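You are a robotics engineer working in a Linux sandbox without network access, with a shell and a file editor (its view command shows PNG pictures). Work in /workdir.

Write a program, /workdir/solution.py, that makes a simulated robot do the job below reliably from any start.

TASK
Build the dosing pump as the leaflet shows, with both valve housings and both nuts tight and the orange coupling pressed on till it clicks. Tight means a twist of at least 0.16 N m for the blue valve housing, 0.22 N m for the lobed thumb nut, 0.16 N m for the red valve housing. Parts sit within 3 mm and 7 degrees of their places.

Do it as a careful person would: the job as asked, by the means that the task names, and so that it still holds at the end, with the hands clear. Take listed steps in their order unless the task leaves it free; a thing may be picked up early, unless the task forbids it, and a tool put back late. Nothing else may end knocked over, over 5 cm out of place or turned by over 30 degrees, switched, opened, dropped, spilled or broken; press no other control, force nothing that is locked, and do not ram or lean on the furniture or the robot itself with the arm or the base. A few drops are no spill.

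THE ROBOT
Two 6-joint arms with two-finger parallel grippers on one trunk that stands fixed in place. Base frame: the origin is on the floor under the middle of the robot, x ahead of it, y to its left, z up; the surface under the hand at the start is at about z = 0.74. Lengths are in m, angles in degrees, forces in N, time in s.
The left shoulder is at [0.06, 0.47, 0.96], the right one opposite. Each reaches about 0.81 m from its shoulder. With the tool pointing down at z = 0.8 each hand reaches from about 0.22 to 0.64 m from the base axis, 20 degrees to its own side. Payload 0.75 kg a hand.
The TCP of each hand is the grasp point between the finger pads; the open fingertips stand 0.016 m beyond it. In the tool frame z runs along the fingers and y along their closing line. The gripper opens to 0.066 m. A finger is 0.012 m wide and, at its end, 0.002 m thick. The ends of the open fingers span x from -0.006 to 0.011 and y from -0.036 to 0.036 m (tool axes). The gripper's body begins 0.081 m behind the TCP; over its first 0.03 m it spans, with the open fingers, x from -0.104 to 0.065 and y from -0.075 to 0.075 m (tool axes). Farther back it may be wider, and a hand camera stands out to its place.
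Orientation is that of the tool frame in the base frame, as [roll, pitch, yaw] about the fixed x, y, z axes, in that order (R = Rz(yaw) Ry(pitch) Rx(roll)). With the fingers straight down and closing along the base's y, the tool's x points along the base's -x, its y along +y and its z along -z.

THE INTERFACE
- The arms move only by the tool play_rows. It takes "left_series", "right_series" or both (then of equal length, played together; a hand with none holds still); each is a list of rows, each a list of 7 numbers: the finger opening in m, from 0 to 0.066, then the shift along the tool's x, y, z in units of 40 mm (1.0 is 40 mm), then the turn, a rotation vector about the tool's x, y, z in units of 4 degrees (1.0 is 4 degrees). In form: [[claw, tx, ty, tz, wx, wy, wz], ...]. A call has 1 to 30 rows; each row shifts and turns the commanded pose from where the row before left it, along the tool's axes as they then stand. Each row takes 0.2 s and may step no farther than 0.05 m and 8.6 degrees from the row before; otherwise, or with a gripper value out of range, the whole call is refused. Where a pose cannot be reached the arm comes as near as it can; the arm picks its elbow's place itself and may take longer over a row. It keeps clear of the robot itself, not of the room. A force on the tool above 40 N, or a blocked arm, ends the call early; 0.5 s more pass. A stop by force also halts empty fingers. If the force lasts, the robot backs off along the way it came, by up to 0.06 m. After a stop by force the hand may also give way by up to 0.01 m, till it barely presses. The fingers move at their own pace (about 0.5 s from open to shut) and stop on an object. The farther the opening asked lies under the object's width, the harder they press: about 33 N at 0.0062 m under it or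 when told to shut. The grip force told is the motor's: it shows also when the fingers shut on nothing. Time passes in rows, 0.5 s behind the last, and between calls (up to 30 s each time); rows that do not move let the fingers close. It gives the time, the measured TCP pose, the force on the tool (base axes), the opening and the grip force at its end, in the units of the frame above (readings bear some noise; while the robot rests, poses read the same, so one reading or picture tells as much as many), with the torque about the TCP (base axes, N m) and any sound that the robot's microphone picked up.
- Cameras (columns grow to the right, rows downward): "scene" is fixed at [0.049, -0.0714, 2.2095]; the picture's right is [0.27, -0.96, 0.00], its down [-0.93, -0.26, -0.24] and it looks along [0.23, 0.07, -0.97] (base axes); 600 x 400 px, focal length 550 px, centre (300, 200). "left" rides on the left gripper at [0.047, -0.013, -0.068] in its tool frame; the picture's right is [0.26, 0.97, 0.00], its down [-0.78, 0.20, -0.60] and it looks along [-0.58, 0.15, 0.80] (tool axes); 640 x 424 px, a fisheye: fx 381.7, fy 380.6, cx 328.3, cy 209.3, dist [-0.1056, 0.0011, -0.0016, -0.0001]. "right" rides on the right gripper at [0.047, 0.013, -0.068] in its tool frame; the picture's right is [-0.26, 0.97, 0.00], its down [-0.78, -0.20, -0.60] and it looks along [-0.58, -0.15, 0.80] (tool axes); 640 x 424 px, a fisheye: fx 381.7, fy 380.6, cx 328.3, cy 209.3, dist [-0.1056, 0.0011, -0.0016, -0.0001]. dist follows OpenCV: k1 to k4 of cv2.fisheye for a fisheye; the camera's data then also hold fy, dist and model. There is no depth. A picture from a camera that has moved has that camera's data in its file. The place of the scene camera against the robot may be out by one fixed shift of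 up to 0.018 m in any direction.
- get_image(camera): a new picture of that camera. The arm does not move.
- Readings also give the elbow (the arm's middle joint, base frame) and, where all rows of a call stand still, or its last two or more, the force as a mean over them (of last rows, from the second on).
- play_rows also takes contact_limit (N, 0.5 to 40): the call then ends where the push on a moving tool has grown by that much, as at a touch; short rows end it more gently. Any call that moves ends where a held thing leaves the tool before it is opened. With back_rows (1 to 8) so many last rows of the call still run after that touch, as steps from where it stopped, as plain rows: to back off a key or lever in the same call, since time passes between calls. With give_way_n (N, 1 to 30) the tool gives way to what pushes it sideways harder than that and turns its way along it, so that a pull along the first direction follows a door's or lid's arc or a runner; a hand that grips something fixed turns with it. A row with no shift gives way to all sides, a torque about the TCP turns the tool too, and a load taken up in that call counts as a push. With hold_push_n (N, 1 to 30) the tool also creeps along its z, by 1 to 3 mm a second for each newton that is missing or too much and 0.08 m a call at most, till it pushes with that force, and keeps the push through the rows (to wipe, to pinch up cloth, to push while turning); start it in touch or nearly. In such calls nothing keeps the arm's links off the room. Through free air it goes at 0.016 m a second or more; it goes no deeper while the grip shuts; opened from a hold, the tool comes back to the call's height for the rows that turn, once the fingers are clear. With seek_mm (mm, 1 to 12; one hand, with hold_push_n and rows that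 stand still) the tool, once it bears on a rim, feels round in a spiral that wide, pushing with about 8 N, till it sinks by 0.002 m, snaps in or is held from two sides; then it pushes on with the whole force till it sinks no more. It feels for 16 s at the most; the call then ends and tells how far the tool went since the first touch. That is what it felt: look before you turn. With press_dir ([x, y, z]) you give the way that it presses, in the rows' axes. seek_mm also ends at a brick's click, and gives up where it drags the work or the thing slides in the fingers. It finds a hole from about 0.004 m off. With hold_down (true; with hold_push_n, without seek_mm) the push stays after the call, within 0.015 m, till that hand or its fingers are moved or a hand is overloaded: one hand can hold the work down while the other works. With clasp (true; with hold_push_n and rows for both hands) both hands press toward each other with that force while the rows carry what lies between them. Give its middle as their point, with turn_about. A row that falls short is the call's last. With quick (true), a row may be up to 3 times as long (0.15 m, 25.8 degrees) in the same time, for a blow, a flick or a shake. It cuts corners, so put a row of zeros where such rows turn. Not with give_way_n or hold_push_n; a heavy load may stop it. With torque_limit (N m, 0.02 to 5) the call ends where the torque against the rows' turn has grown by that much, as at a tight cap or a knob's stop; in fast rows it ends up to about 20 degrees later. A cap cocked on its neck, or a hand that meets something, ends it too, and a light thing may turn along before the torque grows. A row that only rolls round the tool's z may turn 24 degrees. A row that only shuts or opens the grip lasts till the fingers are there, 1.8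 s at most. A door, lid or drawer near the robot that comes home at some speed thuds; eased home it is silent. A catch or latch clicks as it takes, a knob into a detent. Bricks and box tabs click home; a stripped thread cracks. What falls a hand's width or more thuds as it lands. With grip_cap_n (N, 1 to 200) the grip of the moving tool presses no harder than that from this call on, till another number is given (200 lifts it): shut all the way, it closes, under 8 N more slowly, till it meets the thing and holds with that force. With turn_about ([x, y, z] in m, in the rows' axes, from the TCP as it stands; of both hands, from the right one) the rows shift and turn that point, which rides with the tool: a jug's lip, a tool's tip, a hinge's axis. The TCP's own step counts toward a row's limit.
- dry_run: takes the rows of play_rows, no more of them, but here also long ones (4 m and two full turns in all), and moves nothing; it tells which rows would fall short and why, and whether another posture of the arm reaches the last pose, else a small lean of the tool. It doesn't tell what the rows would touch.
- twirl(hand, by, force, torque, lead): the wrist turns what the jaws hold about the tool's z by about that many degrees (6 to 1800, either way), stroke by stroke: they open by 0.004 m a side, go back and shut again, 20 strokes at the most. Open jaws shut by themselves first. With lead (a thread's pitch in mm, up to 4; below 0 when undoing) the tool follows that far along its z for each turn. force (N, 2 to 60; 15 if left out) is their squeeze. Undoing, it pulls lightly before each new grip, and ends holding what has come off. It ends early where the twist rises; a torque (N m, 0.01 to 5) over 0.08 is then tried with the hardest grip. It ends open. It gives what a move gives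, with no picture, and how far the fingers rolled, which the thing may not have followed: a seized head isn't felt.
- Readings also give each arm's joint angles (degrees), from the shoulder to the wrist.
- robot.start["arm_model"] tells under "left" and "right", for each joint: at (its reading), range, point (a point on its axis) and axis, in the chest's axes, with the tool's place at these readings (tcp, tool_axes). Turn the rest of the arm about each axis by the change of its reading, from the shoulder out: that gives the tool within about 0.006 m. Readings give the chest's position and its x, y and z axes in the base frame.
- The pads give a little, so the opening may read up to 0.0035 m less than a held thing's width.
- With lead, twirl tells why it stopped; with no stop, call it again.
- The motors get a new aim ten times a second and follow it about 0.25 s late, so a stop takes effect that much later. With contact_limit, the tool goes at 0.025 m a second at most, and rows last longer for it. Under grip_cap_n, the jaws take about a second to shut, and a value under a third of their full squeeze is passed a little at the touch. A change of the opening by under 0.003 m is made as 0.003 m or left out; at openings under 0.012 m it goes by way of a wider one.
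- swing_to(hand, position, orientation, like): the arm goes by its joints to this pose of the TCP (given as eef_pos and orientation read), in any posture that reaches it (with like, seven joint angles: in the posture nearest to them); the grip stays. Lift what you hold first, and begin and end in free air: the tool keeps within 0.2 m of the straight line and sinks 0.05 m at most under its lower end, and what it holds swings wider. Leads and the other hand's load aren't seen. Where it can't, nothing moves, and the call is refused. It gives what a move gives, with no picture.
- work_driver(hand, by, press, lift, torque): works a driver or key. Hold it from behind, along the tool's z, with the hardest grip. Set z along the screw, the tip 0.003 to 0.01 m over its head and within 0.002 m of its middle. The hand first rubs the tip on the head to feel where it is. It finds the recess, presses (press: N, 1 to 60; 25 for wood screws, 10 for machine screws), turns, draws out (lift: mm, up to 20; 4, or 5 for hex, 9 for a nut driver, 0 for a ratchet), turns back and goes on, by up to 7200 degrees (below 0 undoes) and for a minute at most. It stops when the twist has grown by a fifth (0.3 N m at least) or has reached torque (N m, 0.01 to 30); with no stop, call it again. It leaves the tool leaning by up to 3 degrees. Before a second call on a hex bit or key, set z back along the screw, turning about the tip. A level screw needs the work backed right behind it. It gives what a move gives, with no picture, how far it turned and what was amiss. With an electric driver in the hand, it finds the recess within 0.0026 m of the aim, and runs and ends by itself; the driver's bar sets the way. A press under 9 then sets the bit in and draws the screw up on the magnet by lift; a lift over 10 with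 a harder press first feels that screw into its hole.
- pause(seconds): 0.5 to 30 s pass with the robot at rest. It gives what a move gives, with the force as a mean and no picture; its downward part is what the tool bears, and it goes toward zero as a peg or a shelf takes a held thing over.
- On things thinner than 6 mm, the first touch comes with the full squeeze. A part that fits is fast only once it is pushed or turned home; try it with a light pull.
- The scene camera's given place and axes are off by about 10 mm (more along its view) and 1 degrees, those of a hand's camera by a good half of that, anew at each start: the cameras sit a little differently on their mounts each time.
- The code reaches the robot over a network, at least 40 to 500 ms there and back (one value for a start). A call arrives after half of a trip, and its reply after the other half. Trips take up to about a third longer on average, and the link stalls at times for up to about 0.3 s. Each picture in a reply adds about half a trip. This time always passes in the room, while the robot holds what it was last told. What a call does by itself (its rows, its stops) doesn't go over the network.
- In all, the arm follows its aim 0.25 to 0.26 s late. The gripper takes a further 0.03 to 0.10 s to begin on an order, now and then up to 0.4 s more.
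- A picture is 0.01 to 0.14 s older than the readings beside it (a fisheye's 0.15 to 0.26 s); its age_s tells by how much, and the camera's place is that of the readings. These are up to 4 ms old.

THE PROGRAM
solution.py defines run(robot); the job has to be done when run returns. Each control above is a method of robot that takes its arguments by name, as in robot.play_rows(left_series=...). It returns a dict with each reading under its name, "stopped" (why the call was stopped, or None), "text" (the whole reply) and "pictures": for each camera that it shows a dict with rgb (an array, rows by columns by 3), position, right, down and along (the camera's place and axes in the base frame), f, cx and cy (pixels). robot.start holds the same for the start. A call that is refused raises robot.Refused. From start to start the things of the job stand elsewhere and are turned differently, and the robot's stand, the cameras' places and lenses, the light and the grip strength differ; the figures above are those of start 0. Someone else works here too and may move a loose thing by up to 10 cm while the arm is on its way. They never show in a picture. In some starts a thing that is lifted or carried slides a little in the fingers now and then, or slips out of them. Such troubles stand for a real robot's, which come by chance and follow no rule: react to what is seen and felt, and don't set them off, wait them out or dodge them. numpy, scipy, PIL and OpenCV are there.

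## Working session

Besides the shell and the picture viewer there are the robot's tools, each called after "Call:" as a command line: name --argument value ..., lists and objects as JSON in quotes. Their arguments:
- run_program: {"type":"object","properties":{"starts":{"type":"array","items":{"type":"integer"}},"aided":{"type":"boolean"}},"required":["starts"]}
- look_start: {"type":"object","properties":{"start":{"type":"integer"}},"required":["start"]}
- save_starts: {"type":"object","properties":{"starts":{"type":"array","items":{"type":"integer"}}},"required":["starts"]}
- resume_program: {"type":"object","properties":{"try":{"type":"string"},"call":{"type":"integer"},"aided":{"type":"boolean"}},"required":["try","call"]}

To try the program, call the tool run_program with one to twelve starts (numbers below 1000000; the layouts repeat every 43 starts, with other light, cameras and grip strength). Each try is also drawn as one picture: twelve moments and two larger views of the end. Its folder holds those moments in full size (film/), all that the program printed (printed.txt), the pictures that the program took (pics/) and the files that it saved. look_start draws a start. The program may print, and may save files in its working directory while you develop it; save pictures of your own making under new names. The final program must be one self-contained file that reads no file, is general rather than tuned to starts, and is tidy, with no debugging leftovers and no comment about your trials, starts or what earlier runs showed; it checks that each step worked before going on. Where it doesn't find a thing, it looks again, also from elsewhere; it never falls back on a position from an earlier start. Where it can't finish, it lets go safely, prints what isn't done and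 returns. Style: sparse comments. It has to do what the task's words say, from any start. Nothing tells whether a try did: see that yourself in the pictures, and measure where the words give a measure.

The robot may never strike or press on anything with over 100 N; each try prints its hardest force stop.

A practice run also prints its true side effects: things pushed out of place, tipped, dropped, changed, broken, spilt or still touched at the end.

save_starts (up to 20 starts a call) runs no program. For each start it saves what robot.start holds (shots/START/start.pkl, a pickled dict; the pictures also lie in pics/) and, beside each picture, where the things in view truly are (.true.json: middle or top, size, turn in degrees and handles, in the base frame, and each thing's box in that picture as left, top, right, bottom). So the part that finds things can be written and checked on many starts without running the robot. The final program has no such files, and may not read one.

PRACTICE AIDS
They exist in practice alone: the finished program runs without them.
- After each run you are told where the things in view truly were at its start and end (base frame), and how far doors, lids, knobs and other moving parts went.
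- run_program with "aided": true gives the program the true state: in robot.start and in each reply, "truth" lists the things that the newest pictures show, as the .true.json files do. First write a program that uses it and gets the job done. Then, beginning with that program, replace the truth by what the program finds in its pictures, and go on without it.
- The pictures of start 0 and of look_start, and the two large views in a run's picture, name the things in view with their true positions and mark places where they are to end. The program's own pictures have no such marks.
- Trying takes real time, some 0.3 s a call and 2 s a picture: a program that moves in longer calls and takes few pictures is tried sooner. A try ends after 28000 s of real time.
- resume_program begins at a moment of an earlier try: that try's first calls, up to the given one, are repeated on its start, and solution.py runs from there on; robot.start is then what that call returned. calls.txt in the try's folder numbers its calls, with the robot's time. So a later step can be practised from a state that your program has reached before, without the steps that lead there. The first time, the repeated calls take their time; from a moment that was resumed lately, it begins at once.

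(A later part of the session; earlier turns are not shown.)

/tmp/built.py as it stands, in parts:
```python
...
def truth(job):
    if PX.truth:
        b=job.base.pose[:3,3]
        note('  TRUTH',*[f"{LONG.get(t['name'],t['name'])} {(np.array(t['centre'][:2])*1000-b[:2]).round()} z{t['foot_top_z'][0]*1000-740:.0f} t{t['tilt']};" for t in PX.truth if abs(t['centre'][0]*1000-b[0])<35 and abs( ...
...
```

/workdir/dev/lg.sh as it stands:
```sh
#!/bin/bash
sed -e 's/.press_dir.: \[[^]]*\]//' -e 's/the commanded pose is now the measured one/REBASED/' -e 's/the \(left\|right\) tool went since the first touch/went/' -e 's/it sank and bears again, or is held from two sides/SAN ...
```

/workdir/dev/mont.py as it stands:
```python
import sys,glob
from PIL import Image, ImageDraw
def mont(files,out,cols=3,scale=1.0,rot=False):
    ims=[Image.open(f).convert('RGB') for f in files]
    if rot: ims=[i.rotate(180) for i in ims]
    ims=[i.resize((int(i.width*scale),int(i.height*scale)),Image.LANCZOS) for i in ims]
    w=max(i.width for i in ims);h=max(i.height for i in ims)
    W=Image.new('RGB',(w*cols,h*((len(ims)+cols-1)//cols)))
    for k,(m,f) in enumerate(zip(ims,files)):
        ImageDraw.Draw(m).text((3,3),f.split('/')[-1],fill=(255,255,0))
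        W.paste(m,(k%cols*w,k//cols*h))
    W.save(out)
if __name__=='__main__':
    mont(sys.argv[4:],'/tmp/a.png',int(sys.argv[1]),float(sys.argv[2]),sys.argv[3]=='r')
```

```bash
cd /workdir; dev/lg.sh 041_start59 170 | awk '$1>=795'| grep -v "base support" | grep -v TRUTH | cut -c1-170 | head -60; ls runs/041_start59 | grep -E "o_08[0-9]" | tr '\n' ' '
```

```text
 799   gauge spacer support 0.73 [-0.  -0.1  0.2] z 128.2 own 0.61
 799 CHECKPOINT spacer t 1437.8 clock 15:19:58 cpu 93
 799 MOVE nut right cost 3.4 at [ 340. -539.  752.] to [433. -98. 887.]
 803   look nut support 0.49 patch 0.89 [0.6 0.3] tilt 0 [-13.  10. 135.  -1.  35.  -6.]
 808   approach 6 [-0.1 -0.1 -0.6  0.2  0.4 -0.2]
 810   shut 32.4 32.9 support 0.41 [0.8 1.2] [ 1.5  0.5 12.1]
 813   hold 32.4 n 122 support 0.87 fav 0.24 [ 0.1  0.6 -0.1] [-0. -0.  0.] est lean 0.5 foot [ 340.5 -535.4  766.4]
 813   short 0
 816   hold 32.4 n 122 support 0.72 fav 0.24 [ 0.1  0.6 -0.1] [-0. -0.  0.] est lean 1.9 foot [ 431.4 -100.1  895.7]
 820   approach True 5 off [ 0.  -0.   3.8] tilt [-0.3  0.5 -0.2] F [0.2 0.  1.1] t 1473.5
 821   press off [2.4 1.8 1.4] tilt [ 0.2 -0.1 -0.3] F [ 2.1  2.2 16.9] t 1475.4
 822   hold 32.4 n 122 support 0.77 fav 0.24 [ 0.1  0.6 -0.1] [-0. -0.  0.] est lean 0.3 foot [436.  -96.1 888.3]
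 823   stroke 195 [3.6 4.  9. ] [-0.04  0.12  0.01] 32.4
 825     >> {} heard: thud
 827   gauge nut support 0.22 [ 0.4  0.1 -2.6] z 143.0 own 0.02
 831   gauge nut support 0.22 [ 0.2 -0.2  0.7] z 146.3 own 0.00
 834   gauge nut support 0.18 [-0.   0.5 -3.2] z 142.4 own 0.00
 834 TROUBLE the nut is not in its place
 864   found nut 10 [ 218. -207.  752.] score 0.56 False
 864 MOVE nut right cost 4.0 at [ 218. -207.  752.] to [ 433. -195.  886.]
 867   look nut support 0.37 patch 0.65 [-0.2 -0.3] tilt 7 [  57.   15.  127.    5.   43. -133.]
 871   approach 5 [ 0.3 -0.7 -0.4 -0.2 -0.1 -0.1]
 873   shut 33.5 32.5 support 0.28 [2.4 0.1] [ 2.2  0.5 11.8]
 876   hold 33.5 n 93 support 0.25 fav 0.24 [-0.2  0.  -0.3] [-0.  0.  0.] est lean 0.1 foot [ 220.  -204.5  766.8]
 876   short 0
 879   hold 33.5 n 93 support 0.23 fav 0.24 [-0.1  0.2  0. ] [-0. -0.  0.] est lean 0.8 foot [ 435.4 -194.   907.8]
 882   approach True 4 off [-0.2 -0.1  5.6] tilt [-0.1 -0.1  0.1] F [1.8 1.2 2.8] t 1576.7
 883   press off [0.9 0.8 1.4] tilt [ 0.1 -0.4  0. ] F [ 1.7  0.1 12.7] t 1578.7
 884   hold 33.5 n 93 support 0.28 fav 0.24 [ 0.  -0.1  0. ] [-0.   0.1  0. ] est lean 0.5 foot [ 435.1 -193.   888. ]
 885   stroke 195 [ -6.8 -10.3   6.5] [-0.06 -0.04  0.11] 33.5
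 890   gauge nut support 0.20 [ 0.1  0.  -2.7] z 142.9 own 0.01
 894   gauge nut support 0.16 [ 0.3 -0.1 -1.9] z 143.8 own 0.00
 897   gauge nut support 0.18 [-0.6 -0.2  6.6] z 152.2 own 0.00
 897 TROUBLE the nut is not in its place
 903   found nut 2 [ 477. -132.  752.] score 0.78 False
 903 MOVE nut right cost 4.0 at [ 609. -140.  752.] to [ 433. -196.  886.]
 906   look nut support 0.53 patch 0.84 [-0.1  0.2] tilt 14 [32. 62. 40. -3. 64. -8.]
 912   approach 7 [-0.2  0.9  2.7  0.2 -0.3  0.2]
 914   shut 32.4 33.4 support 0.38 [ 0.1 -0.9] [0.7 0.5 8.7]
 917   hold 32.4 n 119 support 0.87 fav 0.24 [-0.   0.6  0. ] [-0.  -0.2  0. ] est lean 0.2 foot [ 608.9 -140.4  765.9]
 917   short 0
 920   hold 32.4 n 119 support 0.76 fav 0.24 [-0.   0.6  0. ] [-0.  -0.1  0. ] est lean 1.9 foot [ 436.2 -194.3  913.9]
 925   approach True 6 off [ 0.2 -0.5  4.7] tilt [ 0.1 -0.6  0.1] F [-0.3 -0.1  1. ] t 1648.1
 926   press off [ 1.8 -0.1 -0. ] tilt [ 0.5 -0.7 -0.4] F [-1.7 -3.  15.8] t 1650.1
 927   hold 32.4 n 119 support 0.48 fav 0.24 [0.4 0.4 0.6] [-0.   0.2  0. ] est lean 0.8 foot [ 434.9 -193.8  886.1]
 928   stroke 195 [ -7.5 -10.5   4.7] [ 0.17 -0.13  0.07] 32.4
 933   gauge nut support 0.40 [ 0.7  0.6 -0.3] z 145.4 own 0.85
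 936   strokes right 0.0 156.29065238662287 239.99999999999997
 942   approach 6 [ 0.1  0.1  0.7 -0.1  0.1  0.1]
 945   stroke 239 [-5.5 -2.8  4.5] [ 0.   -0.13  0.05] 32.4
 951   approach 2 [-1.2  0.3  2.5 -0.   0.2 -0.4]
 954   stroke 240 [ 1.6 -2.2  0.2] [0.04 0.02 0.01] 32.4
 959   approach 1 [ 0.1  0.1  1.9  0.2  0.2 -0.3]
 962   stroke 240 [-1.9 -1.9  2.7] [-0.12 -0.13  0.06] 32.4
 968   approach 2 [-0.5  0.4  2.1  0.1  0.5 -0.2]
 971   stroke 240 [-2.9 -1.6  2.7] [-0.11 -0.34  0.07] 32.4
 981   approach 6 [-0.3  0.7 -0.5 -0.3  0.4  0.1]
 984   stroke 240 [-1.  -1.5  3.6] [ 0.   -0.05  0.01] 32.4
 994   approach 6 [-0.3 -0.  -0.3 -0.4  0.5  0. ]
 997   stroke 240 [-4.2 -3.   4.4] [ 0.12 -0.35  0.08] 32.4
o_0810_shut.jpg o_0816_base.jpg o_0822_in.jpg o_0827_done.jpg o_0831_done.jpg o_0834_done.jpg o_0837_for.jpg o_0840_for.jpg o_0843_for.jpg o_0846_for.jpg o_0849_for.jpg o_0852_for.jpg o_0855_for.jpg o_0858_for.jpg o_0861_for.jpg o_0864_for.jpg o_0873_shut.jpg o_0876_slid.jpg o_0879_base.jpg o_0879_slid.jpg o_0884_in.jpg o_0884_slid.jpg o_0890_done.jpg o_0894_done.jpg o_0897_done.jpg 
```

```bash
cd /workdir; dev/lg.sh 041_start53 170 | awk '$1>=640 && $1<760'|  grep -v TRUTH | cut -c1-170 | head -70; ls runs/041_start53 | grep -E "o_0(6[5-9]|7[0-3])" | tr '\n' ' '
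```

```text
 640   approach True 3 off [0.1 0.  3.1] tilt [ 0.   0.2 -0.1] F [-1.9  2.   1.6] t 982.9
 646   approach True 7 off [-1.2  0.4 -2.3] tilt [ 0.5 -0.1  0.1] F [-1.2  2.1  1.4] t 988.6
 651   base support 0.68 n 984 [0.2 0.1 0.1] z 1.9 yaw -1.2
 651   gauge seal support 0.33 [0.2 0.1 0.7] z 28.7 own 0.81
 651 CHECKPOINT seal t 993.3 clock 15:11:10 cpu 76
 651 MOVE barrel right cost 3.3 at [294.  -4. 777.] to [ 485. -100.  778.]
 657   look barrel support 0.60 patch 0.45 [-0.8 -0.8] tilt -2 [63. 42. 70.  1. 72.  3.]
 662   approach 6 [ 0.2 -0.3  0.4  0.3 -0.2 -0.1]
 664   shut 41.8 18.2 support 0.60 [-1.1  0.1] [ 4.  -0.4 10.2]
 667   hold 41.8 n 354 support 0.97 fav 0.24 [-0.3 -0.   0. ] [-0.  -0.2 -0. ] est lean 0.1 foot [290.8  -5.5 766.2]
 667   short 0
 670   hold 41.8 n 354 support 0.80 fav 0.24 [ 0.1  0.  -0.1] [-0.1  0.1  0. ] est lean 0.7 foot [481.1 -98.4 800. ]
 670   base support 0.86 n 403 [-1.1 -0.6 -1.8] z 0.0 yaw -1.1
 683   approach False 14 off [ 1.  -0.7 11.5] tilt [ 0.2 -0.2 -0.1] F [ 2.5 -1.  19.3] t 1040.8
 684   press off [-2.8 -5.7 12.1] tilt [-1.   0.7 -0.1] F [-1.8 -5.4  5. ] t 1043.0
 685     >> {'hold_push_n': 4, , 'seek_mm': 3} went: [-0.0036, 0.0019, 0.0004]
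 685   seek off [-8.7 -5.1 12.9] tilt [-1.9  2.6 -0.3] F [-5.9 -5.7  4.2] t 1060.0
 688   hold 41.8 n 354 support 0.39 fav 0.24 [-0.2 -0.   0.2] [ 0.1 -0.3  0. ] est lean 3.1 foot [ 471.8 -104.3  799.5]
 688   base support 0.83 n 643 [-0.  -0.1  0.4] z 0.4 yaw -1.2
 696   approach False 9 off [ 0.4 -0.3 11.7] tilt [-0.3  0.2 -0.1] F [ 4.6  2.9 10.9] t 1072.3
 697   press off [-3.9 -3.1 10.9] tilt [-1.1  1.1 -0. ] F [-4.5 -4.5  1.3] t 1074.6
 698     >> {'hold_push_n': 4, , 'seek_mm': 3} went: [-0.0001, 0.0017, -0.0029]
 698   seek off [-3.3 -1.3  7.9] tilt [-1.1  0.6 -1.2] F [-4.5 -5.9  3.3] t 1092.1
 699   press off [-4.7 -0.2  7.4] tilt [-1.   0.9 -0.2] F [ 1.6 -0.4  6.2] t 1094.1
 700     >> {'hold_push_n': 4, , 'seek_mm': 3} went: [0.0004, 0.003, -0.0058] | stop3: SANK; REBASED
 700   seek off [-4.1  3.5  1.6] tilt [-0.5  0.7 -0.1] F [-4.6 -4.8 -0.4] t 1106.8
 701   hold 41.8 n 354 support 0.38 fav 0.24 [-0.2  0.5 -0.3] [-0.1 -0.2 -0. ] est lean 0.8 foot [477.3 -96.1 778.7]
 706   base support 0.60 n 764 [ 0.2  0.2 -0.4] z 0.0 yaw -1.1
 706   gauge barrel support 0.11 [-0.3  0.2  0.1] z 36.1 own 0.78
 710   base support 0.65 n 912 [ 0.1 -0.4  0.1] z 0.1 yaw -1.0
 710   gauge barrel support 0.08 [0.5 0.4 2.1] z 38.1 own 0.78
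 713   base support 0.40 n 585 [-0.2  0.3 -0.4] z -0.3 yaw -1.3
 713   gauge barrel support 0.08 [ 0.  -0.  -0.4] z 35.6 own 0.68
 713 TROUBLE the barrel is not in its place
 716   found barrel 1 [399.  -2. 777.] score 0.46 False
 719   found barrel 2 [398. -10. 777.] score 0.33 False
 719 MOVE barrel right cost 3.5 at [397. -11. 777.] to [ 484. -101.  776.]
 722   look barrel support 0.22 patch -0.34 [ 9.3 -5.9] tilt 0 [53. 53. 45.  1. 83. 41.]
 722 TROUBLE the barrel is no longer there
 726   found barrel 1 [421.   8. 777.] score 0.37 False
 732   found barrel 3 [397.   8. 777.] score 0.41 False
 732 MOVE barrel right cost 3.5 at [397.   9. 777.] to [ 484. -101.  776.]
 735   look barrel support 0.12 patch 0.01 [ 4.9 10. ] tilt 7 [54. 50. 52.  3. 73. -6.]
 735 TROUBLE the barrel is no longer there
 741   found barrel 1 [400.  16. 777.] score 0.35 False
 744   found barrel 2 [400.  10. 777.] score 0.50 True
 747   found barrel 3 [396.  10. 777.] score 0.41 True
 750   found barrel 4 [396.  10. 777.] score 0.41 True
 753   found barrel 5 [396.  10. 777.] score 0.41 True
 756   found barrel 6 [396.  10. 777.] score 0.41 True
 759   found barrel 7 [396.  10. 777.] score 0.41 True
o_0651_done.jpg o_0664_shut.jpg o_0670_base.jpg o_0688_base.jpg o_0688_slid.jpg o_0701_in.jpg o_0701_slid.jpg o_0706_done.jpg o_0710_done.jpg o_0713_done.jpg o_0716_for.jpg o_0719_for.jpg o_0722_gone.jpg o_0726_for.jpg o_0729_for.jpg o_0732_for.jpg o_0735_gone.jpg 
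```

```bash
cd /workdir; python3 dev/mont.py 3 0.8 n runs/041_start53/o_{0651_done,0670_base,0688_base,0701_in,0706_done,0722_gone}.jpg; cat > dev/tru.py <<'E'
import json,sys
run,lo,hi,*names=sys.argv[1:]
for l in open(f'/workdir/runs/{run}/truth.jsonl'):
    n,t,T=json.loads(l)
    if int(lo)<=n<=int(hi): print(n,*[f"{x['name'].split()[-1]} {[round(c*1000,1) for c in x['centre'][:2]]} z{x['foot_top_z'][0]*1000-740:.0f} t{x['tilt']};" for x in T if any(k in x['name'] for k in names)])
E
python3 dev/tru.py 041_start53 625 716 barrel; python3 dev/tru.py 041_start59 810 900 nut spacer
```

```text
628 seal [446.0, 340.0] z0 t0;
633 seal [446.0, 342.0] z0 t1;
635 seal [445.0, 342.0] z21 t1;
638 seal [473.0, -99.0] z55 t2;
651 seal [473.0, -99.0] z26 t26;
657 seal [473.0, -99.0] z26 t26; barrel [287.0, -6.0] z0 t0;
664 seal [473.0, -99.0] z26 t26; barrel [286.0, -5.0] z0 t0;
667 seal [473.0, -99.0] z26 t26; barrel [286.0, -6.0] z26 t0;
670 seal [473.0, -99.0] z26 t26; barrel [476.0, -99.0] z60 t1;
688 seal [465.0, -100.0] z24 t26; barrel [469.0, -102.0] z61 t3;
701 seal [439.0, -113.0] z-8 t59; barrel [473.0, -96.0] z42 t3;
706 seal [439.0, -113.0] z-8 t59; barrel [412.0, 12.0] z-8 t114;
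710 seal [439.0, -113.0] z-8 t59; barrel [412.0, 12.0] z-8 t114;
713 seal [439.0, -113.0] z-8 t59; barrel [412.0, 12.0] z-8 t114;
716 seal [439.0, -113.0] z-8 t59; barrel [412.0, 12.0] z-8 t114;
810 spacer [429.0, -198.0] z128 t0; spacer [430.0, -102.0] z128 t0; nut [606.0, -144.0] z0 t0;
813 spacer [429.0, -198.0] z128 t0; spacer [430.0, -102.0] z128 t0; nut [606.0, -144.0] z0 t0;
816 spacer [429.0, -198.0] z128 t0; spacer [430.0, -102.0] z128 t0; nut [606.0, -144.0] z0 t0;
822 spacer [429.0, -198.0] z128 t0; spacer [430.0, -102.0] z128 t0; nut [606.0, -144.0] z0 t0;
827 spacer [429.0, -198.0] z128 t0; spacer [430.0, -102.0] z128 t0; nut [606.0, -144.0] z0 t0;
831 spacer [429.0, -198.0] z128 t0; spacer [430.0, -102.0] z128 t0; nut [606.0, -144.0] z0 t0;
834 spacer [429.0, -198.0] z128 t0; spacer [430.0, -102.0] z128 t0; nut [606.0, -144.0] z0 t0;
837 spacer [429.0, -198.0] z128 t0; spacer [430.0, -102.0] z128 t0; nut [606.0, -144.0] z0 t0;
840 spacer [429.0, -198.0] z128 t0; spacer [430.0, -102.0] z128 t0; nut [606.0, -144.0] z0 t0;
843 spacer [429.0, -198.0] z128 t0; spacer [430.0, -102.0] z128 t0; nut [606.0, -144.0] z0 t0;
846 spacer [429.0, -198.0] z128 t0; spacer [430.0, -102.0] z128 t0; nut [606.0, -144.0] z0 t0;
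849 spacer [429.0, -198.0] z128 t0; spacer [430.0, -102.0] z128 t0; nut [606.0, -144.0] z0 t0;
852 spacer [429.0, -198.0] z128 t0; spacer [430.0, -102.0] z128 t0; nut [606.0, -144.0] z0 t0;
855 spacer [429.0, -198.0] z128 t0; spacer [430.0, -102.0] z128 t0; nut [606.0, -144.0] z0 t0;
858 spacer [429.0, -198.0] z128 t0; spacer [430.0, -102.0] z128 t0; nut [606.0, -144.0] z0 t0;
861 spacer [429.0, -198.0] z128 t0; spacer [430.0, -102.0] z128 t0; nut [606.0, -144.0] z0 t0;
864 spacer [429.0, -198.0] z128 t0; spacer [430.0, -102.0] z128 t0; nut [606.0, -144.0] z0 t0;
867 spacer [429.0, -198.0] z128 t0; spacer [430.0, -102.0] z128 t0; nut [606.0, -144.0] z0 t0;
873 spacer [429.0, -198.0] z128 t0; spacer [430.0, -102.0] z128 t0; nut [606.0, -144.0] z0 t0;
876 spacer [429.0, -198.0] z128 t0; spacer [430.0, -102.0] z128 t0; nut [606.0, -144.0] z0 t0;
879 spacer [429.0, -198.0] z128 t0; spacer [430.0, -102.0] z128 t0; nut [606.0, -144.0] z0 t0;
884 spacer [429.0, -198.0] z128 t0; spacer [430.0, -102.0] z128 t0; nut [606.0, -144.0] z0 t0;
890 spacer [429.0, -198.0] z128 t0; spacer [430.0, -102.0] z128 t0; nut [606.0, -144.0] z0 t0;
894 spacer [429.0, -198.0] z128 t0; spacer [430.0, -102.0] z128 t0; nut [606.0, -144.0] z0 t0;
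897 spacer [429.0, -198.0] z128 t0; spacer [430.0, -102.0] z128 t0; nut [606.0, -144.0] z0 t0;
900 spacer [429.0, -198.0] z128 t0; spacer [430.0, -102.0] z128 t0; nut [606.0, -144.0] z0 t0;
```

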